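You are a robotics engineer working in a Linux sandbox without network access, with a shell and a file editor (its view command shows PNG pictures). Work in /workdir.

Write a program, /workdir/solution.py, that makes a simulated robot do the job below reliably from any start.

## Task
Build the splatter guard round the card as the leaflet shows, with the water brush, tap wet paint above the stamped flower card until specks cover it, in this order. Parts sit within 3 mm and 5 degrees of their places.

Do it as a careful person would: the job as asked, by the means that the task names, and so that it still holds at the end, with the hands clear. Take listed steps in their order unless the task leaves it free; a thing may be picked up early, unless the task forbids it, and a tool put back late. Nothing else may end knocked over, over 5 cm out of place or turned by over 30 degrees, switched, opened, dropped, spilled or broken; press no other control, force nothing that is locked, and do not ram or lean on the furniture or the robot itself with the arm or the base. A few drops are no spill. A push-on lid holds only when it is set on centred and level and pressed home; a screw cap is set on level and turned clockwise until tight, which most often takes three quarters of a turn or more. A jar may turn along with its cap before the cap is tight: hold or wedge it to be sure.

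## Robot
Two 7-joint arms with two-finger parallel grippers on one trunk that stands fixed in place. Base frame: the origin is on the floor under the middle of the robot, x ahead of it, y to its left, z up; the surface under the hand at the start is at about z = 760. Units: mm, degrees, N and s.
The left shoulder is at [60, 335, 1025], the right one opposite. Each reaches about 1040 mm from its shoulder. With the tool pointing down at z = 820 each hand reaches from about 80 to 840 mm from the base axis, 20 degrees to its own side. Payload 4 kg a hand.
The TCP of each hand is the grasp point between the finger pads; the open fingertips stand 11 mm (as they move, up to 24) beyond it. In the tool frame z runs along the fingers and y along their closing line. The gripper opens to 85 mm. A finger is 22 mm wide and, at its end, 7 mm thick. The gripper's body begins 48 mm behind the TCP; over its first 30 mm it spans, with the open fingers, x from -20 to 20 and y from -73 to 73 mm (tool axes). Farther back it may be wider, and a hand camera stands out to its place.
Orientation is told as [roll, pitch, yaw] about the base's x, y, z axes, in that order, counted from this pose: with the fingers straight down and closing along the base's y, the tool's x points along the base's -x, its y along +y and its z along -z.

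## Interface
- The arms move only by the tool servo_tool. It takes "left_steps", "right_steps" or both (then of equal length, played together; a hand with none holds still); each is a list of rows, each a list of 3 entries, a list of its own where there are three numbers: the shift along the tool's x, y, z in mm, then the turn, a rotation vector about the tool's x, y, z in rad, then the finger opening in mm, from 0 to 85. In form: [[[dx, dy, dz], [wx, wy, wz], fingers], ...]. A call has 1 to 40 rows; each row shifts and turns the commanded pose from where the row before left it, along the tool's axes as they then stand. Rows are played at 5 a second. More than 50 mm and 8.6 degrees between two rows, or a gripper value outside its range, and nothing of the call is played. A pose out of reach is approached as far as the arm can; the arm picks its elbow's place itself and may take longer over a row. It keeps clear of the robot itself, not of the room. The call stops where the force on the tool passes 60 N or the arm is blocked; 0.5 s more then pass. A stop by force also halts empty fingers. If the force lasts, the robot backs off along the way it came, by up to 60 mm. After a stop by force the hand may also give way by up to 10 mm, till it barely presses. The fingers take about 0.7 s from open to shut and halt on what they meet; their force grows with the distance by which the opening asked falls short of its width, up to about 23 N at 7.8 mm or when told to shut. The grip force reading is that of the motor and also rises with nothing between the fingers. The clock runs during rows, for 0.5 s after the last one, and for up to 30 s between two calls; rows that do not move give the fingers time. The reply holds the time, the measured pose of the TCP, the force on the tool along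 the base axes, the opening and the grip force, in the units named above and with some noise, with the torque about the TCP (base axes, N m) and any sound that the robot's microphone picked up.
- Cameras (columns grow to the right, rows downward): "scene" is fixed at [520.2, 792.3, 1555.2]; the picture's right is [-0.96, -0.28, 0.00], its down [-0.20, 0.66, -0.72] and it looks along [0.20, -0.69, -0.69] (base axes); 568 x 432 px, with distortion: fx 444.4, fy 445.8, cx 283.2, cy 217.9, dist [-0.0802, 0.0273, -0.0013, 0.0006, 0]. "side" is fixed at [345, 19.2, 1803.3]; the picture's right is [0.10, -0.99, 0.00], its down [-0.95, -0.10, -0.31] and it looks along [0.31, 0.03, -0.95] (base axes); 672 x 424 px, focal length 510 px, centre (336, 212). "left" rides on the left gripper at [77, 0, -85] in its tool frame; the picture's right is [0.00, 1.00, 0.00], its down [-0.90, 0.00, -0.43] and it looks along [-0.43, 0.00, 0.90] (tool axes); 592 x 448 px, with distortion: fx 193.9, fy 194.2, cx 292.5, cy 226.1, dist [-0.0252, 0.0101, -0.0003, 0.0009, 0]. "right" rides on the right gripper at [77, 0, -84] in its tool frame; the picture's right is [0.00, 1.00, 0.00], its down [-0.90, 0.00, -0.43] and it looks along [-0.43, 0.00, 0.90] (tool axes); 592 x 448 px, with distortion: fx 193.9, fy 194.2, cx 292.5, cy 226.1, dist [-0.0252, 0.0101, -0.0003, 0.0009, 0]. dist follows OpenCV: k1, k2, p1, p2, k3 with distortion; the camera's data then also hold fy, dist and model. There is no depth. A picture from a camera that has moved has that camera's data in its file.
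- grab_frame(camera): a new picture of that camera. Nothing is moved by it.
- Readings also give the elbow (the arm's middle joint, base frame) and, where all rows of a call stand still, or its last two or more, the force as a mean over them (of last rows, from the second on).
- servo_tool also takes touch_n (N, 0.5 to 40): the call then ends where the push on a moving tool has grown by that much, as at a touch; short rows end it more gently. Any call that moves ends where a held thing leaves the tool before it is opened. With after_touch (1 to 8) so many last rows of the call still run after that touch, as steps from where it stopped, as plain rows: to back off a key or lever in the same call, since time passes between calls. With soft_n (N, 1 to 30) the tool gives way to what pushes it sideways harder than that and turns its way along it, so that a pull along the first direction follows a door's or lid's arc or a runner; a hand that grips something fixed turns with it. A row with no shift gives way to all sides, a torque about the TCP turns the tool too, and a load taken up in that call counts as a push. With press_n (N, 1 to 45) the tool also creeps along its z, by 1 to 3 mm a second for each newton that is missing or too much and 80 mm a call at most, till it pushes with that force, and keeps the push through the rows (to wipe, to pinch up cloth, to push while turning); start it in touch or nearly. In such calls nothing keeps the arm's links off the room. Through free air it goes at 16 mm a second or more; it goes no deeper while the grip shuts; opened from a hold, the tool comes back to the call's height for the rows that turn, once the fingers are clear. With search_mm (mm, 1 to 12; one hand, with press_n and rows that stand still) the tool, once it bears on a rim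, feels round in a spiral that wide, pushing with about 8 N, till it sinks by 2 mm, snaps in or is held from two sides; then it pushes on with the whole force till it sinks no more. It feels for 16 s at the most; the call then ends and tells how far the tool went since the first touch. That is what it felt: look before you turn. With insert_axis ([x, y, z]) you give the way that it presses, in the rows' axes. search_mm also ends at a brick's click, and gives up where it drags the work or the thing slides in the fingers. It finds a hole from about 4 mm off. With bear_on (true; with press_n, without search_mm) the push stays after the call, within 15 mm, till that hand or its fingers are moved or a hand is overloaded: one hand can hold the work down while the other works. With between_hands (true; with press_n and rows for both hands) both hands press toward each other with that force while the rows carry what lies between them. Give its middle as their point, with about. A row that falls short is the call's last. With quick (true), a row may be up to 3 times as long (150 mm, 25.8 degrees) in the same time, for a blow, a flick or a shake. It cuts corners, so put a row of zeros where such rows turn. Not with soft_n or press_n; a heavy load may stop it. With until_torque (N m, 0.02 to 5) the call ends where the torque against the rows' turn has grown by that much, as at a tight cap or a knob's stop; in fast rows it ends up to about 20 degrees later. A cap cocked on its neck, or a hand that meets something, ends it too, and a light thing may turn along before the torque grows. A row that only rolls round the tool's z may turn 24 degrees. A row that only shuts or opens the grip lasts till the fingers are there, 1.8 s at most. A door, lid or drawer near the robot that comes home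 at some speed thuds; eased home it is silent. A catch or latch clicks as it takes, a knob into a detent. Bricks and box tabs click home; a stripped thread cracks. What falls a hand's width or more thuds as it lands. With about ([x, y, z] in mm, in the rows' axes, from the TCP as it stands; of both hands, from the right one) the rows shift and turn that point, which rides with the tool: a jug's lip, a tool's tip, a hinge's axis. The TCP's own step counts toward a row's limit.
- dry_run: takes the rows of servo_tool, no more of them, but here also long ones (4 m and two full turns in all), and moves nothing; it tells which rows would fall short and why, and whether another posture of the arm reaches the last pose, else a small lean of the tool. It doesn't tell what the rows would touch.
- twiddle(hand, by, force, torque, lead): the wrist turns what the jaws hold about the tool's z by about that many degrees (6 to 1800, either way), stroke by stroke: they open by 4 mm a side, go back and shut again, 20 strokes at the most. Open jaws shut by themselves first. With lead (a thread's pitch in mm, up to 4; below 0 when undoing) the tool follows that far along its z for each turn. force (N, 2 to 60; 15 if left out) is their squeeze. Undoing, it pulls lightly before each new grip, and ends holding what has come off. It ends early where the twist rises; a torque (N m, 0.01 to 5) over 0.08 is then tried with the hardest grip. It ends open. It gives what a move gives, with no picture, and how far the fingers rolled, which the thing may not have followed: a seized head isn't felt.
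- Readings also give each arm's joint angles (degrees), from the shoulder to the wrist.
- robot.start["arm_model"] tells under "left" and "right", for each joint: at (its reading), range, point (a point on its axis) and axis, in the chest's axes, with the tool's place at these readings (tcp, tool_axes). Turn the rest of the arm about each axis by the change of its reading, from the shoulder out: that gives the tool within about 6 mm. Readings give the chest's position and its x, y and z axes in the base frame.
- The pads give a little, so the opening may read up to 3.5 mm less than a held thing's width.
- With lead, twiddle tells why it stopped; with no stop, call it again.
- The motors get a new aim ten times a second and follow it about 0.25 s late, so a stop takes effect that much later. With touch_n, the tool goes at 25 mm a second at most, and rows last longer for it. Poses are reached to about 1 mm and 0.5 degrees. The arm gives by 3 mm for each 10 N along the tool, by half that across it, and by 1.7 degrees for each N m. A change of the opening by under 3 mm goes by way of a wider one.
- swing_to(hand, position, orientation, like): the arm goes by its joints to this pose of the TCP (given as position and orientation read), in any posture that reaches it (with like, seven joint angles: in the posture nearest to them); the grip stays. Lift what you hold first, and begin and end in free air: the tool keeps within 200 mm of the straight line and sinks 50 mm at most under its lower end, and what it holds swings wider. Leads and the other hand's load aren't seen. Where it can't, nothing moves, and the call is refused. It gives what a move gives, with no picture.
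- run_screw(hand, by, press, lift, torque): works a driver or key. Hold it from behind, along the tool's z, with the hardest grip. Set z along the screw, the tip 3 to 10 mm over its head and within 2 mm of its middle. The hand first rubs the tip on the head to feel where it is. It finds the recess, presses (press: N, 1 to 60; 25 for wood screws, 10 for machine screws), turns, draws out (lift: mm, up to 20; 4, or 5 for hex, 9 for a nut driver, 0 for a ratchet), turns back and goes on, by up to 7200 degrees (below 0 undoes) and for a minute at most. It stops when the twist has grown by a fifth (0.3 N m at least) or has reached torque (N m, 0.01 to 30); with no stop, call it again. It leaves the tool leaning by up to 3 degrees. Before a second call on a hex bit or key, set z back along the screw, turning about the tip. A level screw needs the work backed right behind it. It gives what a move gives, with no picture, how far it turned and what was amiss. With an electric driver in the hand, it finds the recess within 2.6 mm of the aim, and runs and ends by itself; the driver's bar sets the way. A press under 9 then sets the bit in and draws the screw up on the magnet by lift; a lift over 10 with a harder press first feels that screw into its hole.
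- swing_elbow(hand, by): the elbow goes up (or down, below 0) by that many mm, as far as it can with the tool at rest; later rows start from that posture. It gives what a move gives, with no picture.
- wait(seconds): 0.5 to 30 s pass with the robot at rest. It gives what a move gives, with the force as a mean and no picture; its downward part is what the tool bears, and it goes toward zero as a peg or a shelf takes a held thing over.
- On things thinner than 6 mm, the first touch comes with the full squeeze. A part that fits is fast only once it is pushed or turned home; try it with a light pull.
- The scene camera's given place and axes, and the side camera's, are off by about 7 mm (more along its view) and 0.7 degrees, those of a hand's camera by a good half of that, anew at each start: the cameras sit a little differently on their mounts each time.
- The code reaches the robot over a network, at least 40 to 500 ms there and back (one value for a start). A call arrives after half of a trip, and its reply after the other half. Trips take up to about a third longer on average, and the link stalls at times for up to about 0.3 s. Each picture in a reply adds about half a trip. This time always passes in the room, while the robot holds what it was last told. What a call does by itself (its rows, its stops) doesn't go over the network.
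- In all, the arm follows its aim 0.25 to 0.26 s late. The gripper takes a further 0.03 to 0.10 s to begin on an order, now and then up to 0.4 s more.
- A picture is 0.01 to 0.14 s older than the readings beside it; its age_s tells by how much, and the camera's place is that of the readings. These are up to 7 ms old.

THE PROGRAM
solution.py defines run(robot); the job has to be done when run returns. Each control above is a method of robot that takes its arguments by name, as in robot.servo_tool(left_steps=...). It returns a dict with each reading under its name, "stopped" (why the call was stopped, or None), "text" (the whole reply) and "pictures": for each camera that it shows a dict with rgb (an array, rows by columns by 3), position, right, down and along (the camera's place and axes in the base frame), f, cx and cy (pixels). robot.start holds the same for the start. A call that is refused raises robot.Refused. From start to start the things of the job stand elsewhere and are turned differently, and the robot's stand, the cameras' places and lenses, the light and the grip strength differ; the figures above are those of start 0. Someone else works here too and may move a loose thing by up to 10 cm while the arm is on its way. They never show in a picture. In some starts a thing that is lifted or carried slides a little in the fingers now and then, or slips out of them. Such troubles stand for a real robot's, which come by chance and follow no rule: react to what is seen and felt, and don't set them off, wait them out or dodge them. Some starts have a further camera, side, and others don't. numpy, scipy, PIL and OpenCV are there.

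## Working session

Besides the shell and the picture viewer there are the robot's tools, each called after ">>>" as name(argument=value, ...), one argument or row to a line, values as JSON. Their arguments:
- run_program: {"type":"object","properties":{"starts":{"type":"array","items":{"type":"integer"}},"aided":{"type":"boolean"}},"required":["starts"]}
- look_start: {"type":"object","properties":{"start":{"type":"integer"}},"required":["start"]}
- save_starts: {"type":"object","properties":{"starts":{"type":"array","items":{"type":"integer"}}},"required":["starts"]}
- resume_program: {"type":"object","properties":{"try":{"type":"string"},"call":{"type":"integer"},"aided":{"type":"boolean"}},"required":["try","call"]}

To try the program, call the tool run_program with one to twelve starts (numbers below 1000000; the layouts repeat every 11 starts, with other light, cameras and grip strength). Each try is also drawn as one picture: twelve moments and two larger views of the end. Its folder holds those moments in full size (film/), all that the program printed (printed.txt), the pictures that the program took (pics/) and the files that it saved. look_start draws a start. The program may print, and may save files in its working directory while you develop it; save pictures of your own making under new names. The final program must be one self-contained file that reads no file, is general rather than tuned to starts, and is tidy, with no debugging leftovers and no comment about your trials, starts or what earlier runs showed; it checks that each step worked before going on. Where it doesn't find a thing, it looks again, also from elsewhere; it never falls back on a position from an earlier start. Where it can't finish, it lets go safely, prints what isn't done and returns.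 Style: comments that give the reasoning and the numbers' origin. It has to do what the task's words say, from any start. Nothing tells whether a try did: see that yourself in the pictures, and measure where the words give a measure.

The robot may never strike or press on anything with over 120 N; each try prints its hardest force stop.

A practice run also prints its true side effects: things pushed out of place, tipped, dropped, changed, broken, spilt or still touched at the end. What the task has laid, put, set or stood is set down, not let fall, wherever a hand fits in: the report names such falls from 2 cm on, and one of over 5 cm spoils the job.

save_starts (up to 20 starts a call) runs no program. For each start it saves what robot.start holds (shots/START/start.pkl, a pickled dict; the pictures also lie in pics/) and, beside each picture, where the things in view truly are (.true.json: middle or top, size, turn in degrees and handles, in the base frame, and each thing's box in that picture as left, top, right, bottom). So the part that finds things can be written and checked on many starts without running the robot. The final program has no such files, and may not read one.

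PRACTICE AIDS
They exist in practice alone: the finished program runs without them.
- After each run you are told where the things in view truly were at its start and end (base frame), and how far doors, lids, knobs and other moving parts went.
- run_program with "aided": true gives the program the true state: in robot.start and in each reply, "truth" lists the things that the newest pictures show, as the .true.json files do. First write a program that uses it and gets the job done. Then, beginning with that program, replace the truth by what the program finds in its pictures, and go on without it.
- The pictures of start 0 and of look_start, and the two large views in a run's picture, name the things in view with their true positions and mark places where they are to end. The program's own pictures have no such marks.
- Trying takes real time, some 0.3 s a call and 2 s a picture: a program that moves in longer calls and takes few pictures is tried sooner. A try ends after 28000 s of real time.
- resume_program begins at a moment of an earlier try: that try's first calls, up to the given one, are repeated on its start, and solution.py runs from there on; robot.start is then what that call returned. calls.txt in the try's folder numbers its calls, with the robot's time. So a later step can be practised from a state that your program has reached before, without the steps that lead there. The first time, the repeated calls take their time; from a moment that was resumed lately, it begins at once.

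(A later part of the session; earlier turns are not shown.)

>>> run_program(
  starts=[307,308,309,310,311,312,313,314,315,316,317,318],
)

```text
start 307: the program ran to its end; ended at 1201 s after 559 calls; force stops 0; side effects: none; picture: runs/102_start307/film.png
truly, at the start (base frame, mm): grooved post middle [500.0, -216.0, 799.0], turned -10.0 degrees; long guard panel middle [591.0, -35.0, 805.0], turned 0.0 degrees; grooved post middle [657.0, -153.0, 812.0], turned -90.0 degrees; long guard panel middle [591.0, -73.0, 805.0], turned 0.0 degrees; short guard panel middle [587.0, -111.0, 798.0], turned 0.0 degrees; wooden guard brace middle [583.0, -355.0, 765.0], turned -42.0 degrees; wooden tapping rod middle [587.0, -235.0, 786.0], turned -89.0 degrees; water brush middle [610.0, 66.0, 770.0], turned 90.0 degrees; stamped flower card middle [643.0, 228.0, 763.0], its own corners [[535.0, 272.0, 763.0], [536.0, 183.0, 763.0], [752.0, 185.0, 763.0], [751.0, 273.0, 763.0]], 100% lying open; water brush head middle [540.0, 66.0, 770.0], turned 90.0 degrees; small project board middle [587.0, -135.0, 773.0], turned -90.0 degrees; sponge middle [745.0, -375.0, 776.0]; cutting mat middle [701.0, 300.0, 761.0], turned -90.0 degrees; paper towel middle [775.0, -230.0, 760.0], its own corners [[721.0, -169.0, 760.0], [710.0, -279.0, 760.0], [829.0, -291.0, 760.0], [840.0, -182.0, 760.0]], 100% lying open
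truly, at the end (base frame, mm): grooved post middle [776.0, 149.0, 808.0], turned 90.0 degrees; long guard panel middle [663.0, 309.0, 799.0], turned 0.0 degrees; grooved post middle [775.0, 309.0, 808.0], turned 1.0 degrees; long guard panel middle [666.0, 148.0, 799.0], turned 1.0 degrees; short guard panel middle [775.0, 229.0, 806.0], turned 90.0 degrees; wooden guard brace middle [775.0, 229.0, 842.0], turned 91.0 degrees; wooden tapping rod middle [595.0, 227.0, 823.0], turned -179.0 degrees; water brush middle [609.0, 69.0, 770.0], turned -90.0 degrees; stamped flower card middle [643.0, 228.0, 763.0], its own corners [[535.0, 272.0, 763.0], [536.0, 183.0, 763.0], [752.0, 185.0, 763.0], [751.0, 274.0, 763.0]], 100% lying open; water brush head middle [540.0, 69.0, 770.0], turned -90.0 degrees; water brush tuft middle [508.0, 69.0, 770.0], turned to -0.1 degrees (shut 0.0, open 65.0); cutting mat middle [701.0, 300.0, 761.0], turned -90.0 degrees; rinse jar middle [800.0, -100.0, 801.0], turned -90.0 degrees; brush cover middle [856.0, 44.0, 771.0], turned 20.0 degrees; small project board middle [587.0, -135.0, 773.0], turned -90.0 degrees; green guard rail middle [776.0, 229.0, 770.0], turned -90.0 degrees
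truly, parts that move: water brush tuft turns from 0 (shut) to 65 (open) degrees: 0 at the start, -0.3 to 0.2 on the way, -0.1 at the end; white lamp head turns from 0 (shut) to 35 (open) degrees: -0 at the start, -0 to -0 on the way, -0 at the end
Done: finding the things.
Done: building the guard.
Mishap: the brush left the left hand.
Mishap: the brush left the left hand.
Done: spattering the card.
Done: the last check of the guard.

start 308: the program ran to its end; ended at 1001 s after 473 calls; force stops 0; side effects: none; picture: runs/102_start308/film.png
truly, at the start (base frame, mm): grooved post middle [617.0, -103.0, 812.0], turned -90.0 degrees; long guard panel middle [691.0, 15.0, 805.0], turned 0.0 degrees; grooved post middle [618.0, -248.0, 801.0], turned -38.0 degrees; long guard panel middle [691.0, -23.0, 805.0], turned 0.0 degrees; short guard panel middle [687.0, -61.0, 798.0], turned 0.0 degrees; wooden guard brace middle [687.0, -150.0, 774.0], turned 0.0 degrees; wooden tapping rod middle [687.0, -186.0, 786.0], turned -90.0 degrees; water brush middle [710.0, 116.0, 770.0], turned 90.0 degrees; stamped flower card middle [743.0, 278.0, 763.0], its own corners [[635.0, 322.0, 763.0], [636.0, 233.0, 763.0], [852.0, 235.0, 763.0], [851.0, 323.0, 763.0]], 100% lying open; water brush head middle [640.0, 116.0, 770.0], turned 90.0 degrees; small project board middle [687.0, -85.0, 773.0], turned -90.0 degrees
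truly, at the end (base frame, mm): grooved post middle [876.0, 199.0, 808.0], turned -89.0 degrees; long guard panel middle [765.0, 359.0, 799.0], turned 0.0 degrees; grooved post middle [876.0, 359.0, 808.0], turned 0.0 degrees; long guard panel middle [766.0, 199.0, 799.0], turned 0.0 degrees; short guard panel middle [876.0, 279.0, 806.0], turned 90.0 degrees; wooden guard brace middle [876.0, 279.0, 842.0], turned 90.0 degrees; wooden tapping rod middle [696.0, 279.0, 823.0], turned -180.0 degrees; water brush middle [708.0, 116.0, 770.0], turned 90.0 degrees; stamped flower card middle [743.0, 280.0, 763.0], its own corners [[634.0, 322.0, 763.0], [636.0, 234.0, 763.0], [852.0, 238.0, 763.0], [850.0, 326.0, 763.0]], 100% lying open; water brush head middle [638.0, 115.0, 770.0], turned 90.0 degrees; water brush tuft middle [607.0, 115.0, 770.0], turned to 0.0 degrees (shut 0.0, open 65.0); cutting mat middle [801.0, 350.0, 761.0], turned -90.0 degrees; rinse jar middle [900.0, -50.0, 801.0], turned -90.0 degrees; brush cover middle [956.0, 94.0, 771.0], turned 20.0 degrees; small project board middle [687.0, -85.0, 773.0], turned -90.0 degrees; green guard rail middle [876.0, 279.0, 770.0], turned -90.0 degrees
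truly, parts that move: water brush tuft turns from 0 (shut) to 65 (open) degrees: 0 at the start, -0.1 to 0.3 on the way, 0 at the end; heat tool switch slides from 0 (shut) to 8 (open) mm: 0 at the start, 0 to 0 on the way, 0 at the end; black lamp head turns from 0 (shut) to 35 (open) degrees: -0 at the start, -0 to -0 on the way, -0 at the end
Done: finding the things.
Mishap: the post left the left hand.
Mishap: the post left the left hand.
Done: building the guard.
Done: spattering the card.
Done: the last check of the guard.

start 309: the program ran to its end; ended at 1132 s after 555 calls; force stops 0; side effects: none; picture: runs/102_start309/film.png
truly, at the start (base frame, mm): grooved post middle [741.0, -101.0, 774.0], turned -85.0 degrees; long guard panel middle [596.0, 8.0, 805.0], turned 0.0 degrees; grooved post middle [607.0, -244.0, 801.0], turned 145.0 degrees; long guard panel middle [595.0, -30.0, 805.0], turned 0.0 degrees; short guard panel middle [591.0, -68.0, 798.0], turned 0.0 degrees; wooden guard brace middle [591.0, -158.0, 774.0], turned 0.0 degrees; wooden tapping rod middle [591.0, -193.0, 786.0], turned -90.0 degrees; water brush middle [610.0, 116.0, 770.0], turned 90.0 degrees; stamped flower card middle [643.0, 278.0, 763.0], its own corners [[535.0, 322.0, 763.0], [536.0, 233.0, 763.0], [752.0, 235.0, 763.0], [751.0, 323.0, 763.0]], 100% lying open; water brush head middle [540.0, 116.0, 770.0], turned 90.0 degrees; small project board middle [591.0, -92.0, 773.0], turned -90.0 degrees; cutting mat middle [701.0, 350.0, 761.0], turned -90.0 degrees; sponge middle [745.0, -325.0, 776.0]; paper towel middle [775.0, -180.0, 760.0], its own corners [[721.0, -119.0, 760.0], [710.0, -229.0, 760.0], [829.0, -241.0, 760.0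], [840.0, -132.0, 760.0]], 100% lying open; green guard rail middle [776.0, 279.0, 770.0], turned -90.0 degrees; rinse jar middle [800.0, -50.0, 801.0], turned -90.0 degrees
truly, at the end (base frame, mm): grooved post middle [776.0, 359.0, 808.0], turned -90.0 degrees; long guard panel middle [664.0, 359.0, 799.0], turned 0.0 degrees; grooved post middle [776.0, 199.0, 808.0], turned 180.0 degrees; long guard panel middle [665.0, 200.0, 799.0], turned 0.0 degrees; short guard panel middle [776.0, 279.0, 806.0], turned 90.0 degrees; wooden guard brace middle [776.0, 279.0, 842.0], turned 90.0 degrees; wooden tapping rod middle [596.0, 278.0, 823.0], turned 0.0 degrees; water brush middle [609.0, 114.0, 770.0], turned 90.0 degrees; stamped flower card middle [643.0, 278.0, 763.0], its own corners [[535.0, 322.0, 763.0], [536.0, 233.0, 763.0], [752.0, 235.0, 763.0], [751.0, 324.0, 763.0]], 100% lying open; water brush head middle [539.0, 114.0, 770.0], turned 90.0 degrees; cutting mat middle [701.0, 350.0, 761.0], turned -90.0 degrees; rinse jar middle [800.0, -50.0, 801.0], turned -90.0 degrees; brush cover middle [856.0, 94.0, 771.0], turned 20.0 degrees; small project board middle [591.0, -93.0, 773.0], turned -90.0 degrees; green guard rail middle [776.0, 279.0, 770.0], turned -90.0 degrees; porcelain palette middle [620.0, 535.0, 771.0], turned -55.0 degrees
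truly, parts that move: water brush tuft turns from 0 (shut) to 65 (open) degrees: 0 at the start, -0.1 to 0.4 on the way, 0.2 at the end; heat tool switch slides from 0 (shut) to 8 (open) mm: 0 at the start, 0 to 0 on the way, 0 at the end; spare water brush tuft turns from 0 (shut) to 65 (open) degrees: 0 at the start, 0 to 0 on the way, 0 at the end
Done: finding the things.
Mishap: the short panel left the right hand.
Done: building the guard.
Mishap: the brush left the right hand.
Done: spattering the card.
Done: the last check of the guard.

start 310: the program ran to its end; ended at 1005 s after 525 calls; force stops 0; side effects: none; picture: runs/102_start310/film.png
truly, at the start (base frame, mm): grooved post middle [470.0, -250.0, 778.0], turned 117.0 degrees; long guard panel middle [625.0, -93.0, 805.0], turned -1.0 degrees; grooved post middle [603.0, -244.0, 783.0], turned -79.0 degrees; long guard panel middle [625.0, -131.0, 805.0], turned -1.0 degrees; short guard panel middle [620.0, -169.0, 798.0], turned -1.0 degrees; wooden guard brace middle [618.0, -405.0, 765.0], turned 169.0 degrees; wooden tapping rod middle [619.0, -293.0, 786.0], turned -91.0 degrees; water brush middle [660.0, 16.0, 770.0], turned 90.0 degrees; stamped flower card middle [693.0, 178.0, 763.0], its own corners [[585.0, 222.0, 763.0], [586.0, 133.0, 763.0], [802.0, 135.0, 763.0], [801.0, 223.0, 763.0]], 100% lying open; water brush head middle [590.0, 16.0, 770.0], turned 90.0 degrees; small project board middle [620.0, -193.0, 773.0], turned -91.0 degrees; cutting mat middle [751.0, 250.0, 761.0], turned -90.0 degrees
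truly, at the end (base frame, mm): grooved post middle [826.0, 99.0, 808.0], turned 180.0 degrees; long guard panel middle [715.0, 258.0, 799.0], turned 0.0 degrees; grooved post middle [826.0, 259.0, 808.0], turned -180.0 degrees; long guard panel middle [715.0, 99.0, 799.0], turned 0.0 degrees; short guard panel middle [826.0, 179.0, 806.0], turned 90.0 degrees; wooden guard brace middle [826.0, 179.0, 842.0], turned -90.0 degrees; wooden tapping rod middle [645.0, 178.0, 823.0], turned -180.0 degrees; water brush middle [660.0, 15.0, 770.0], turned 90.0 degrees; stamped flower card middle [692.0, 182.0, 763.0], its own corners [[581.0, 217.0, 763.0], [588.0, 129.0, 763.0], [803.0, 146.0, 763.0], [796.0, 234.0, 763.0]], 100% lying open; water brush head middle [591.0, 15.0, 770.0], turned 90.0 degrees; water brush tuft middle [559.0, 15.0, 770.0], turned to 0.2 degrees (shut 0.0, open 65.0); cutting mat middle [751.0, 250.0, 761.0], turned -90.0 degrees; rinse jar middle [850.0, -150.0, 801.0], turned -90.0 degrees; brush cover middle [906.0, -6.0, 771.0], turned 20.0 degrees; green guard rail middle [826.0, 179.0, 770.0], turned -90.0 degrees; small project board middle [620.0, -193.0, 773.0], turned -91.0 degrees
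truly, parts that move: water brush tuft turns from 0 (shut) to 65 (open) degrees: 0 at the start, 0 to 0.3 on the way, 0.2 at the end; heat tool switch slides from 0 (shut) to 8 (open) mm: 0 at the start, 0 to 0 on the way, 0 at the end
Done: finding the things.
Mishap: the long panel left the left hand.
Mishap: the long panel left the left hand.
Done: building the guard.
Done: spattering the card.
Done: the last check of the guard.

start 311: the program ran to its end; ended at 1208 s after 622 calls; force stops 0; side effects: none; picture: runs/102_start311/film.png
truly, at the start (base frame, mm): grooved post middle [653.0, -344.0, 801.0], turned 88.0 degrees; long guard panel middle [591.0, -85.0, 805.0], turned 0.0 degrees; grooved post middle [608.0, -352.0, 801.0], turned -80.0 degrees; long guard panel middle [591.0, -123.0, 805.0], turned 0.0 degrees; short guard panel middle [587.0, -161.0, 798.0], turned 0.0 degrees; wooden guard brace middle [587.0, -250.0, 774.0], turned 0.0 degrees; wooden tapping rod middle [587.0, -286.0, 786.0], turned -90.0 degrees; water brush middle [610.0, 16.0, 770.0], turned 90.0 degrees; stamped flower card middle [643.0, 179.0, 763.0], its own corners [[535.0, 222.0, 763.0], [536.0, 133.0, 763.0], [752.0, 135.0, 763.0], [751.0, 224.0, 763.0]], 100% lying open; water brush head middle [540.0, 16.0, 770.0], turned 90.0 degrees; small project board middle [587.0, -185.0, 773.0], turned -90.0 degrees; cutting mat middle [701.0, 250.0, 761.0], turned -90.0 degrees
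truly, at the end (base frame, mm): grooved post middle [776.0, 99.0, 808.0], turned -90.0 degrees; long guard panel middle [664.0, 259.0, 799.0], turned 0.0 degrees; grooved post middle [776.0, 259.0, 808.0], turned 0.0 degrees; long guard panel middle [664.0, 99.0, 799.0], turned 0.0 degrees; short guard panel middle [776.0, 179.0, 806.0], turned 90.0 degrees; wooden guard brace middle [776.0, 179.0, 842.0], turned 90.0 degrees; wooden tapping rod middle [594.0, 179.0, 823.0], turned 180.0 degrees; water brush middle [611.0, 17.0, 770.0], turned 89.0 degrees; stamped flower card middle [643.0, 179.0, 763.0], its own corners [[535.0, 222.0, 763.0], [536.0, 133.0, 763.0], [752.0, 135.0, 763.0], [751.0, 224.0, 763.0]], 100% lying open; water brush head middle [541.0, 17.0, 770.0], turned 89.0 degrees; water brush tuft middle [510.0, 17.0, 769.0], turned to 0.3 degrees (shut 0.0, open 65.0); cutting mat middle [701.0, 250.0, 761.0], turned -90.0 degrees; rinse jar middle [800.0, -150.0, 801.0], turned -90.0 degrees; brush cover middle [856.0, -6.0, 771.0], turned 20.0 degrees; small project board middle [587.0, -185.0, 773.0], turned -90.0 degrees; green guard rail middle [776.0, 179.0, 770.0], turned -90.0 degrees
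truly, parts that move: water brush tuft turns from 0 (shut) to 65 (open) degrees: 0 at the start, 0 to 0.3 on the way, 0.3 at the end; spare water brush tuft turns from 0 (shut) to 65 (open) degrees: 0 at the start, 0 to 0 on the way, 0 at the end; black lamp head turns from 0 (shut) to 35 (open) degrees: -0 at the start, -0 to -0 on the way, -0 at the end; heat tool switch slides from 0 (shut) to 8 (open) mm: 0 at the start, 0 to 0 on the way, 0 at the end
Done: finding the things.
Mishap: the post left the left hand.
Mishap: the rod does not sit right.
Done: building the guard.
Done: spattering the card.
Done: the last check of the guard.

start 312: the program ran to its end; ended at 901 s after 461 calls; force stops 0; side effects: none; picture: runs/102_start312/film.png
truly, at the start (base frame, mm): grooved post middle [552.0, -289.0, 801.0], turned -176.0 degrees; long guard panel middle [627.0, -41.0, 805.0], turned 0.0 degrees; grooved post middle [628.0, -324.0, 801.0], turned 136.0 degrees; long guard panel middle [627.0, -79.0, 805.0], turned 0.0 degrees; short guard panel middle [623.0, -117.0, 798.0], turned 0.0 degrees; wooden guard brace middle [622.0, -206.0, 774.0], turned 0.0 degrees; wooden tapping rod middle [622.0, -241.0, 786.0], turned -90.0 degrees; water brush middle [660.0, 66.0, 770.0], turned 90.0 degrees; stamped flower card middle [693.0, 228.0, 763.0], its own corners [[585.0, 272.0, 763.0], [586.0, 183.0, 763.0], [802.0, 185.0, 763.0], [801.0, 273.0, 763.0]], 100% lying open; small project board middle [623.0, -141.0, 773.0], turned -90.0 degrees; water brush head middle [590.0, 66.0, 770.0], turned 90.0 degrees; sponge middle [795.0, -375.0, 776.0]; paper towel middle [825.0, -230.0, 760.0], its own corners [[771.0, -169.0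, 760.0], [760.0, -279.0, 760.0], [879.0, -291.0, 760.0], [890.0, -182.0, 760.0]], 100% lying open
truly, at the end (base frame, mm): grooved post middle [826.0, 309.0, 808.0], turned -90.0 degrees; long guard panel middle [715.0, 309.0, 799.0], turned 0.0 degrees; grooved post middle [826.0, 149.0, 808.0], turned 180.0 degrees; long guard panel middle [715.0, 149.0, 799.0], turned 0.0 degrees; short guard panel middle [826.0, 229.0, 806.0], turned 90.0 degrees; wooden guard brace middle [826.0, 228.0, 842.0], turned 90.0 degrees; wooden tapping rod middle [646.0, 228.0, 823.0], turned 180.0 degrees; water brush middle [660.0, 65.0, 770.0], turned 91.0 degrees; stamped flower card middle [693.0, 228.0, 763.0], its own corners [[585.0, 272.0, 763.0], [586.0, 183.0, 763.0], [802.0, 185.0, 763.0], [801.0, 274.0, 763.0]], 100% lying open; water brush head middle [591.0, 65.0, 770.0], turned 91.0 degrees; water brush tuft middle [559.0, 64.0, 770.0], turned to 0.0 degrees (shut 0.0, open 65.0); cutting mat middle [751.0, 300.0, 761.0], turned -90.0 degrees; rinse jar middle [850.0, -100.0, 801.0], turned -90.0 degrees; brush cover middle [906.0, 44.0, 771.0], turned 20.0 degrees; green guard rail middle [826.0, 229.0, 770.0], turned -90.0 degrees; small project board middle [623.0, -141.0, 773.0], turned -90.0 degrees
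truly, parts that move: water brush tuft turns from 0 (shut) to 65 (open) degrees: 0 at the start, -0.1 to 0.3 on the way, 0 at the end
Done: finding the things.
Done: building the guard.
Done: spattering the card.
Done: the last check of the guard.

start 313: the program ran to its end; ended at 1147 s after 586 calls; force stops 0; side effects: none; picture: runs/102_start313/film.png
truly, at the start (base frame, mm): grooved post middle [562.0, -167.0, 810.0], turned 177.0 degrees; long guard panel middle [591.0, -35.0, 805.0], turned 0.0 degrees; grooved post middle [663.0, -213.0, 796.0], turned -179.0 degrees; long guard panel middle [591.0, -73.0, 805.0], turned 0.0 degrees; short guard panel middle [587.0, -111.0, 798.0], turned 0.0 degrees; wooden guard brace middle [551.0, -308.0, 765.0], turned 176.0 degrees; wooden tapping rod middle [587.0, -235.0, 786.0], turned -90.0 degrees; water brush middle [610.0, 66.0, 770.0], turned 90.0 degrees; stamped flower card middle [643.0, 228.0, 763.0], its own corners [[535.0, 272.0, 763.0], [536.0, 183.0, 763.0], [752.0, 185.0, 763.0], [751.0, 273.0, 763.0]], 100% lying open; water brush head middle [540.0, 66.0, 770.0], turned 90.0 degrees; small project board middle [587.0, -135.0, 773.0], turned -90.0 degrees; sponge middle [745.0, -375.0, 776.0]; paper towel middle [775.0, -230.0, 760.0], its own corners [[721.0, -169.0, 760.0], [710.0, -279.0, 760.0], [829.0, -291.0, 760.0], [840.0, -182.0, 760.0]], 100% lying open
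truly, at the end (base frame, mm): grooved post middle [776.0, 309.0, 808.0], turned -90.0 degrees; long guard panel middle [665.0, 309.0, 799.0], turned 0.0 degrees; grooved post middle [776.0, 149.0, 808.0], turned 1.0 degrees; long guard panel middle [665.0, 149.0, 799.0], turned 0.0 degrees; short guard panel middle [776.0, 229.0, 806.0], turned 90.0 degrees; wooden guard brace middle [776.0, 229.0, 842.0], turned -90.0 degrees; wooden tapping rod middle [597.0, 229.0, 823.0], turned 180.0 degrees; water brush middle [608.0, 66.0, 770.0], turned 90.0 degrees; stamped flower card middle [643.0, 228.0, 763.0], its own corners [[535.0, 272.0, 763.0], [536.0, 183.0, 763.0], [752.0, 185.0, 763.0], [751.0, 274.0, 763.0]], 100% lying open; water brush head middle [539.0, 66.0, 770.0], turned 90.0 degrees; water brush tuft middle [507.0, 66.0, 770.0], turned to 0.2 degrees (shut 0.0, open 65.0); cutting mat middle [701.0, 300.0, 761.0], turned -90.0 degrees; rinse jar middle [800.0, -100.0, 801.0], turned -90.0 degrees; brush cover middle [856.0, 44.0, 771.0], turned 20.0 degrees; small project board middle [587.0, -135.0, 773.0], turned -90.0 degrees; green guard rail middle [776.0, 229.0, 770.0], turned -90.0 degrees
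truly, parts that move: water brush tuft turns from 0 (shut) to 65 (open) degrees: 0 at the start, 0 to 0.4 on the way, 0.2 at the end; white lamp head turns from 0 (shut) to 35 (open) degrees: -0 at the start, -0 to -0 on the way, -0 at the end
Done: finding the things.
Done: building the guard.
Mishap: the brush left the right hand.
Mishap: the brush left the right hand.
Mishap: the brush left the right hand.
Done: spattering the card.
Done: the last check of the guard.

start 314: the program ran to its end; ended at 1267 s after 674 calls; force stops 0; side effects: none; picture: runs/102_start314/film.png
truly, at the start (base frame, mm): grooved post middle [547.0, -291.0, 801.0], turned -94.0 degrees; long guard panel middle [588.0, -38.0, 805.0], turned -1.0 degrees; grooved post middle [567.0, -150.0, 810.0], turned -134.0 degrees; long guard panel middle [587.0, -76.0, 805.0], turned -1.0 degrees; short guard panel middle [582.0, -114.0, 798.0], turned -1.0 degrees; wooden guard brace middle [580.0, -203.0, 774.0], turned -1.0 degrees; wooden tapping rod middle [580.0, -239.0, 786.0], turned -91.0 degrees; water brush middle [610.0, 66.0, 770.0], turned 90.0 degrees; stamped flower card middle [643.0, 228.0, 763.0], its own corners [[535.0, 272.0, 763.0], [536.0, 183.0, 763.0], [752.0, 185.0, 763.0], [751.0, 273.0, 763.0]], 100% lying open; small project board middle [582.0, -138.0, 773.0], turned -91.0 degrees; water brush head middle [540.0, 66.0, 770.0], turned 90.0 degrees; sponge middle [745.0, -375.0, 776.0]; paper towel middle [775.0, -230.0, 760.0], its own corners [[721.0, -169.0, 760.0], [710.0, -279.0, 760.0], [829.0, -291.0, 760.0], [840.0, -182.0, 760.0]], 100% lying open; rinse jar middle [800.0, -100.0, 801.0], turned -90.0 degrees
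truly, at the end (base frame, mm): grooved post middle [777.0, 309.0, 808.0], turned 0.0 degrees; long guard panel middle [666.0, 309.0, 799.0], turned 0.0 degrees; grooved post middle [776.0, 149.0, 808.0], turned -89.0 degrees; long guard panel middle [665.0, 149.0, 799.0], turned 0.0 degrees; short guard panel middle [776.0, 229.0, 806.0], turned 90.0 degrees; wooden guard brace middle [776.0, 229.0, 842.0], turned 90.0 degrees; wooden tapping rod middle [596.0, 230.0, 823.0], turned 180.0 degrees; water brush middle [611.0, 63.0, 770.0], turned 90.0 degrees; stamped flower card middle [643.0, 228.0, 763.0], its own corners [[535.0, 272.0, 763.0], [536.0, 183.0, 763.0], [752.0, 185.0, 763.0], [751.0, 274.0, 763.0]], 100% lying open; water brush head middle [541.0, 63.0, 770.0], turned 90.0 degrees; water brush tuft middle [510.0, 63.0, 770.0], turned to 0.2 degrees (shut 0.0, open 65.0); cutting mat middle [701.0, 300.0, 761.0], turned -90.0 degrees; rinse jar middle [800.0, -100.0, 801.0], turned -90.0 degrees; brush cover middle [856.0, 44.0, 771.0], turned 20.0 degrees; small project board middle [582.0, -138.0, 773.0], turned -91.0 degrees; green guard rail middle [777.0, 229.0, 770.0], turned -90.0 degrees
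truly, parts that move: water brush tuft turns from 0 (shut) to 65 (open) degrees: 0 at the start, -0.1 to 0.3 on the way, 0.2 at the end; black lamp head turns from 0 (shut) to 35 (open) degrees: -0 at the start, -0 to -0 on the way, -0 at the end
Done: finding the things.
Mishap: the post left the left hand.
Mishap: the long panel left the left hand.
Mishap: the brace sticks.
Mishap: the brace sticks.
Mishap: the brace rolled over between the fingers.
Done: building the guard.
Done: spattering the card.
Done: the last check of the guard.

start 315: the program ran to its end; ended at 1184 s after 622 calls; force stops 0; side effects: none; picture: runs/102_start315/film.png
truly, at the start (base frame, mm): grooved post middle [561.0, -348.0, 801.0], turned -150.0 degrees; long guard panel middle [641.0, -85.0, 805.0], turned 0.0 degrees; grooved post middle [708.0, -336.0, 801.0], turned -3.0 degrees; long guard panel middle [641.0, -123.0, 805.0], turned 0.0 degrees; short guard panel middle [637.0, -161.0, 798.0], turned 0.0 degrees; wooden guard brace middle [637.0, -250.0, 774.0], turned 0.0 degrees; wooden tapping rod middle [637.0, -286.0, 786.0], turned -90.0 degrees; water brush middle [660.0, 16.0, 770.0], turned 90.0 degrees; stamped flower card middle [693.0, 179.0, 763.0], its own corners [[585.0, 222.0, 763.0], [586.0, 133.0, 763.0], [802.0, 135.0, 763.0], [801.0, 224.0, 763.0]], 100% lying open; water brush head middle [590.0, 16.0, 770.0], turned 90.0 degrees; cutting mat middle [751.0, 250.0, 761.0], turned -90.0 degrees; green guard rail middle [826.0, 179.0, 770.0], turned -90.0 degrees; small project board middle [637.0, -185.0, 773.0], turned -90.0 degrees; sponge middle [795.0, -425.0, 776.0]; porcelain palette middle [670.0, 435.0, 771.0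], turned -55.0 degrees; splatter guard leaflet middle [934.0, 260.0, 902.0], turned -90.0 degrees
truly, at the end (base frame, mm): grooved post middle [827.0, 99.0, 808.0], turned -88.0 degrees; long guard panel middle [715.0, 258.0, 799.0], turned 0.0 degrees; grooved post middle [826.0, 259.0, 808.0], turned -180.0 degrees; long guard panel middle [715.0, 97.0, 799.0], turned 0.0 degrees; short guard panel middle [826.0, 179.0, 806.0], turned 90.0 degrees; wooden guard brace middle [826.0, 178.0, 842.0], turned 90.0 degrees; wooden tapping rod middle [646.0, 178.0, 823.0], turned -180.0 degrees; water brush middle [660.0, 15.0, 770.0], turned 90.0 degrees; stamped flower card middle [693.0, 178.0, 763.0], its own corners [[585.0, 222.0, 763.0], [586.0, 133.0, 763.0], [802.0, 135.0, 763.0], [801.0, 224.0, 763.0]], 100% lying open; water brush head middle [591.0, 14.0, 770.0], turned 90.0 degrees; water brush tuft middle [559.0, 14.0, 770.0], turned to 0.2 degrees (shut 0.0, open 65.0); cutting mat middle [751.0, 250.0, 761.0], turned -90.0 degrees; rinse jar middle [850.0, -150.0, 801.0], turned -90.0 degrees; brush cover middle [906.0, -6.0, 771.0], turned 20.0 degrees; small project board middle [637.0, -185.0, 773.0], turned -90.0 degrees; green guard rail middle [826.0, 179.0, 770.0], turned -90.0 degrees
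truly, parts that move: water brush tuft turns from 0 (shut) to 65 (open) degrees: 0 at the start, -0.1 to 0.3 on the way, 0.2 at the end; spare water brush tuft turns from 0 (shut) to 65 (open) degrees: 0 at the start, 0 to 0 on the way, 0 at the end
Done: finding the things.
Mishap: the short panel does not go in.
Done: building the guard.
Done: spattering the card.
Done: the last check of the guard.

start 316: the program ran to its end; ended at 915 s after 470 calls; force stops 0; side effects: none; picture: runs/102_start316/film.png
truly, at the start (base frame, mm): grooved post middle [520.0, -170.0, 795.0], turned 9.0 degrees; long guard panel middle [590.0, 1.0, 805.0], turned -2.0 degrees; grooved post middle [669.0, -153.0, 810.0], turned 10.0 degrees; long guard panel middle [589.0, -37.0, 805.0], turned -2.0 degrees; short guard panel middle [583.0, -75.0, 798.0], turned -2.0 degrees; wooden guard brace middle [536.0, -299.0, 765.0], turned -6.0 degrees; wooden tapping rod middle [579.0, -199.0, 786.0], turned -92.0 degrees; water brush middle [610.0, 116.0, 770.0], turned 90.0 degrees; stamped flower card middle [643.0, 278.0, 763.0], its own corners [[535.0, 322.0, 763.0], [536.0, 233.0, 763.0], [752.0, 235.0, 763.0], [751.0, 323.0, 763.0]], 100% lying open; small project board middle [582.0, -99.0, 773.0], turned -92.0 degrees; water brush head middle [540.0, 116.0, 770.0], turned 90.0 degrees
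truly, at the end (base frame, mm): grooved post middle [777.0, 199.0, 808.0], turned -90.0 degrees; long guard panel middle [666.0, 359.0, 799.0], turned 0.0 degrees; grooved post middle [776.0, 359.0, 808.0], turned -1.0 degrees; long guard panel middle [666.0, 199.0, 799.0], turned 0.0 degrees; short guard panel middle [776.0, 280.0, 806.0], turned 90.0 degrees; wooden guard brace middle [777.0, 279.0, 842.0], turned 90.0 degrees; wooden tapping rod middle [596.0, 280.0, 823.0], turned -180.0 degrees; water brush middle [610.0, 113.0, 770.0], turned 89.0 degrees; stamped flower card middle [643.0, 278.0, 763.0], its own corners [[535.0, 321.0, 763.0], [536.0, 233.0, 763.0], [752.0, 235.0, 763.0], [751.0, 324.0, 763.0]], 100% lying open; water brush head middle [540.0, 114.0, 770.0], turned 89.0 degrees; cutting mat middle [701.0, 350.0, 761.0], turned -90.0 degrees; rinse jar middle [800.0, -50.0, 801.0], turned -90.0 degrees; brush cover middle [856.0, 94.0, 771.0], turned 20.0 degrees; green guard rail middle [776.0, 279.0, 770.0], turned -90.0 degrees; small project board middle [582.0, -98.0, 773.0], turned -92.0 degrees; porcelain palette middle [620.0, 535.0, 771.0], turned -55.0 degrees
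truly, parts that move: water brush tuft turns from 0 (shut) to 65 (open) degrees: 0 at the start, 0 to 0.3 on the way, 0.2 at the end; white lamp head turns from 0 (shut) to 35 (open) degrees: -0 at the start, -0 to -0 on the way, -0 at the end
Done: finding the things.
Done: building the guard.
Done: spattering the card.
Done: the last check of the guard.

start 317: the program ran to its end; ended at 1168 s after 584 calls; force stops 0; side effects: none; picture: runs/102_start317/film.png
truly, at the start (base frame, mm): grooved post middle [622.0, -355.0, 801.0], turned -130.0 degrees; long guard panel middle [586.0, -103.0, 805.0], turned 0.0 degrees; grooved post middle [558.0, -364.0, 801.0], turned -77.0 degrees; long guard panel middle [586.0, -141.0, 805.0], turned 0.0 degrees; short guard panel middle [582.0, -179.0, 798.0], turned 0.0 degrees; wooden guard brace middle [583.0, -268.0, 774.0], turned 0.0 degrees; wooden tapping rod middle [583.0, -303.0, 786.0], turned -90.0 degrees; water brush middle [610.0, 16.0, 770.0], turned 90.0 degrees; stamped flower card middle [643.0, 178.0, 763.0], its own corners [[535.0, 222.0, 763.0], [536.0, 133.0, 763.0], [752.0, 135.0, 763.0], [751.0, 223.0, 763.0]], 100% lying open; sponge middle [745.0, -425.0, 776.0]; small project board middle [582.0, -203.0, 773.0], turned -90.0 degrees; water brush head middle [540.0, 16.0, 770.0], turned 90.0 degrees; paper towel middle [775.0, -280.0, 760.0], its own corners [[721.0, -219.0, 760.0], [710.0, -329.0, 760.0], [829.0, -341.0, 760.0], [840.0, -232.0, 760.0]], 100% lying open; water jug middle [890.0, -410.0, 832.0], turned -30.0 degrees
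truly, at the end (base frame, mm): grooved post middle [776.0, 259.0, 808.0], turned 0.0 degrees; long guard panel middle [663.0, 259.0, 799.0], turned 0.0 degrees; grooved post middle [776.0, 99.0, 808.0], turned 0.0 degrees; long guard panel middle [664.0, 98.0, 799.0], turned 0.0 degrees; short guard panel middle [776.0, 179.0, 806.0], turned 90.0 degrees; wooden guard brace middle [775.0, 179.0, 842.0], turned 90.0 degrees; wooden tapping rod middle [595.0, 179.0, 823.0], turned -180.0 degrees; water brush middle [610.0, 15.0, 770.0], turned 90.0 degrees; stamped flower card middle [643.0, 178.0, 763.0], its own corners [[535.0, 222.0, 763.0], [536.0, 133.0, 763.0], [752.0, 135.0, 763.0], [751.0, 224.0, 763.0]], 100% lying open; water brush head middle [540.0, 15.0, 770.0], turned 90.0 degrees; water brush tuft middle [508.0, 15.0, 770.0], turned to 0.2 degrees (shut 0.0, open 65.0); cutting mat middle [701.0, 250.0, 761.0], turned -90.0 degrees; rinse jar middle [800.0, -150.0, 801.0], turned -90.0 degrees; brush cover middle [856.0, -6.0, 771.0], turned 20.0 degrees; green guard rail middle [776.0, 179.0, 770.0], turned -90.0 degrees; small project board middle [582.0, -204.0, 773.0], turned -90.0 degrees
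truly, parts that move: water brush tuft turns from 0 (shut) to 65 (open) degrees: 0 at the start, -0.1 to 0.2 on the way, 0.2 at the end; black lamp head turns from 0 (shut) to 35 (open) degrees: -0 at the start, -0 to -0 on the way, -0 at the end; white lamp head turns from 0 (shut) to 35 (open) degrees: -0 at the start, -0 to -0 on the way, -0 at the end
Done: finding the things.
Mishap: the long panel does not sit right.
Done: building the guard.
Done: spattering the card.
Done: the last check of the guard.

start 318: the program ran to its end; ended at 1293 s after 644 calls; force stops 0; side effects: card was pushed out of place; water brush/cap was dropped, not set down; picture: runs/102_start318/film.png
truly, at the start (base frame, mm): grooved post middle [500.0, -216.0, 799.0], turned -10.0 degrees; long guard panel middle [591.0, -35.0, 805.0], turned 0.0 degrees; grooved post middle [657.0, -153.0, 812.0], turned -90.0 degrees; long guard panel middle [591.0, -73.0, 805.0], turned 0.0 degrees; short guard panel middle [587.0, -111.0, 798.0], turned 0.0 degrees; wooden guard brace middle [583.0, -355.0, 765.0], turned -42.0 degrees; wooden tapping rod middle [587.0, -235.0, 786.0], turned -89.0 degrees; water brush middle [610.0, 66.0, 770.0], turned 90.0 degrees; stamped flower card middle [643.0, 228.0, 763.0], its own corners [[535.0, 272.0, 763.0], [536.0, 183.0, 763.0], [752.0, 185.0, 763.0], [751.0, 273.0, 763.0]], 100% lying open; small project board middle [587.0, -135.0, 773.0], turned -90.0 degrees; water brush head middle [540.0, 66.0, 770.0], turned 90.0 degrees; sponge middle [745.0, -375.0, 776.0]; paper towel middle [775.0, -230.0, 760.0], its own corners [[721.0, -169.0, 760.0], [710.0, -279.0, 760.0], [829.0, -291.0, 760.0], [840.0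, -182.0, 760.0]], 100% lying open; rinse jar middle [800.0, -100.0, 801.0], turned -90.0 degrees; cutting mat middle [701.0, 300.0, 761.0], turned -90.0 degrees
truly, at the end (base frame, mm): grooved post middle [778.0, 311.0, 808.0], turned 76.0 degrees; long guard panel middle [651.0, 351.0, 765.0], turned -36.0 degrees; grooved post middle [740.0, 156.0, 808.0], turned -14.0 degrees; long guard panel middle [613.0, 155.0, 764.0], turned -19.0 degrees; short guard panel middle [759.0, 233.0, 806.0], turned 76.0 degrees; wooden guard brace middle [759.0, 233.0, 842.0], turned 76.0 degrees; wooden tapping rod middle [571.0, 220.0, 772.0], turned 157.0 degrees; water brush middle [431.0, -316.0, 767.0], turned -180.0 degrees; stamped flower card middle [627.0, 321.0, 763.0], its own corners [[566.0, 420.0, 763.0], [514.0, 349.0, 763.0], [688.0, 221.0, 763.0], [741.0, 293.0, 763.0]], 100% lying open; water brush head middle [431.0, -385.0, 767.0], turned -180.0 degrees; small project board middle [587.0, -136.0, 773.0], turned -90.0 degrees; sponge middle [745.0, -375.0, 776.0]; paper towel middle [775.0, -230.0, 760.0], its own corners [[721.0, -169.0, 760.0], [710.0, -279.0, 760.0], [829.0, -291.0, 760.0], [840.0, -182.0, 760.0]], 100% lying open; rinse jar middle [800.0, -100.0, 801.0], turned -90.0 degrees
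truly, parts that move: water brush tuft turns from 0 (shut) to 65 (open) degrees: 0 at the start, -0.1 to 0.3 on the way, 0 at the end; black lamp head turns from 0 (shut) to 35 (open) degrees: -0 at the start, -0 to -0 on the way, -0 at the end; white lamp head turns from 0 (shut) to 35 (open) degrees: -0 at the start, -0 to -0 on the way, -0 at the end; heat tool switch slides from 0 (shut) to 8 (open) mm: 0 at the start, 0 to 0 on the way, 0 at the end; spare water brush tuft turns from 0 (shut) to 65 (open) degrees: 0 at the start, 0 to 0 on the way, 0 at the end
Done: finding the things.
Mishap: the post left the left hand.
Mishap: the rod does not sit right.
Done: building the guard.
Mishap: the brush left the left hand.
Mishap: the palette is not where it was.
Mishap: the brush left the left hand.
Mishap: the card is not where it was.
Giving up: the card is not to be found. Not done: spattering the card, the last check of the guard.
```

View /workdir/runs/102_start318/film.png

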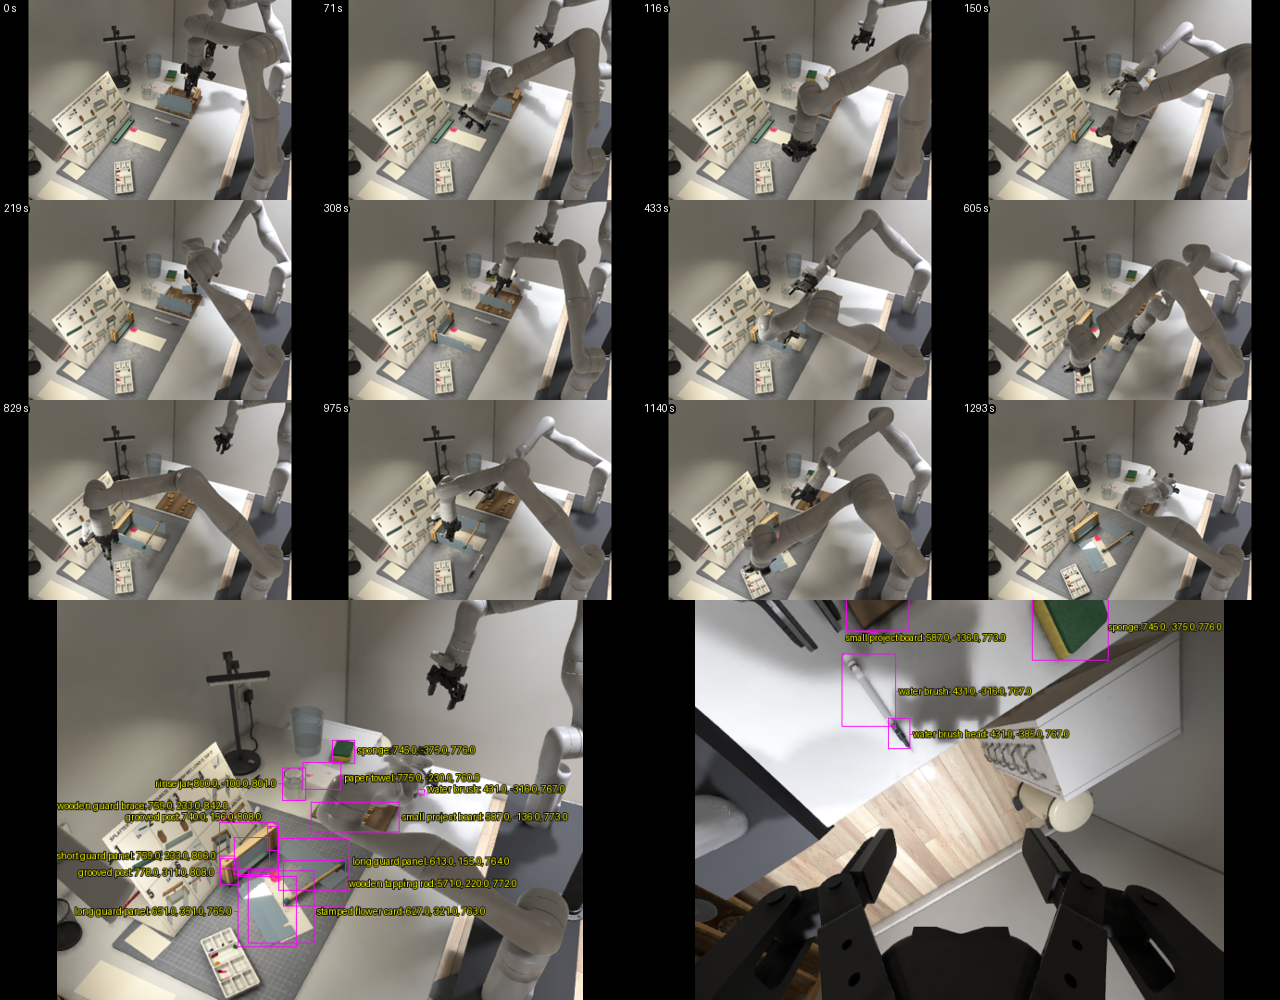

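```bash
cd /workdir && ls runs/102_start318 runs/102_start318/film && ls runs/102_start318/pics | grep png | tail -60 | tr '\n' ' ' && cat runs/102_start318/printed.txt && wc -l src/* && sed -n 1,12p runs/102_start318/calls.txt | cut -c1-250; cat dev/tl.py | head -60
```

```text
runs/102_start318:
calls.txt
film
film.png
pics
printed.txt
solution.py

runs/102_start318/film:
00_0s.png
01_71s.png
02_116s.png
03_150s.png
04_219s.png
05_308s.png
06_433s.png
07_605s.png
08_829s.png
09_975s.png
10_1140s.png
11_1293s.png
507_left.png 509_left.png 511_left.png 514_left.png 515_right.png 518_left.png 523_left.png 524_right.png 531_left.png 532_right.png 534_left.png 535_right.png 538_left.png 546_left.png 547_right.png 550_left.png 551_right.png 553_left.png 554_right.png 557_right.png 566_left.png 567_right.png 578_left.png 586_right.png 592_right.png 608_right.png 618_right.png 622_right.png 624_right.png 631_right.png 633_right.png 635_right.png 637_right.png 639_right.png 641_right.png 643_right.png 645_right.png 647_right.png 649_right.png 653_left.png 655_left.png 657_left.png 659_left.png 661_right.png 663_right.png 665_right.png 667_right.png 669_left.png 671_left.png 673_left.png 675_left.png 677_right.png 679_right.png 681_right.png 683_right.png 685_left.png 688_left.png 690_left.png 692_left.png 695_left.png Done: finding the things.
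Mishap: the post left the left hand.
Mishap: the rod does not sit right.
Done: building the guard.
Mishap: the brush left the left hand.
Mishap: the palette is not where it was.
Mishap: the brush left the left hand.
Mishap: the card is not where it was.
Giving up: the card is not to be found. Not done: spattering the card, the last check of the guard.
   132 src/10_geom.py
   303 src/20_camera.py
   206 src/30_shape.py
    89 src/35_search.py
    99 src/40_parts.py
    36 src/45_rests.py
   178 src/50_arms.py
    91 src/55_grasps.py
   475 src/60_bench.py
   215 src/70_survey.py
   299 src/75_build.py
   231 src/80_paint.py
    16 src/90_run.py
  2370 total
1 0.1 s grab_frame
2 0.2 s grab_frame
3 2.8 s servo_tool
4 2.9 s grab_frame
5 3.0 s grab_frame
6 5.7 s servo_tool
7 5.8 s grab_frame
8 5.9 s grab_frame
9 8.3 s servo_tool
10 8.5 s grab_frame
11 8.6 s grab_frame
12 11.0 s servo_tool
import sys,glob,json
d='/workdir/runs/'+sys.argv[1]; a,b=map(float,sys.argv[2:4])
pics=[f for f in sorted(glob.glob(d+'/pics/*.png')) if '/000_' not in f]; k=0; t0=0; out=[]
for l in open(d+'/calls.txt'):
    n,t,_,c=l.split(); t=float(t)
    if c=='grab_frame': s='['+pics[k].split('/')[-1][:5]+']'; k+=1
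    else: s=f'{n}:{t-t0:.1f}'+('' if c=='servo_tool' else c)
    if a<t<b: out.append(s)
    t0=t
print(*out)
```

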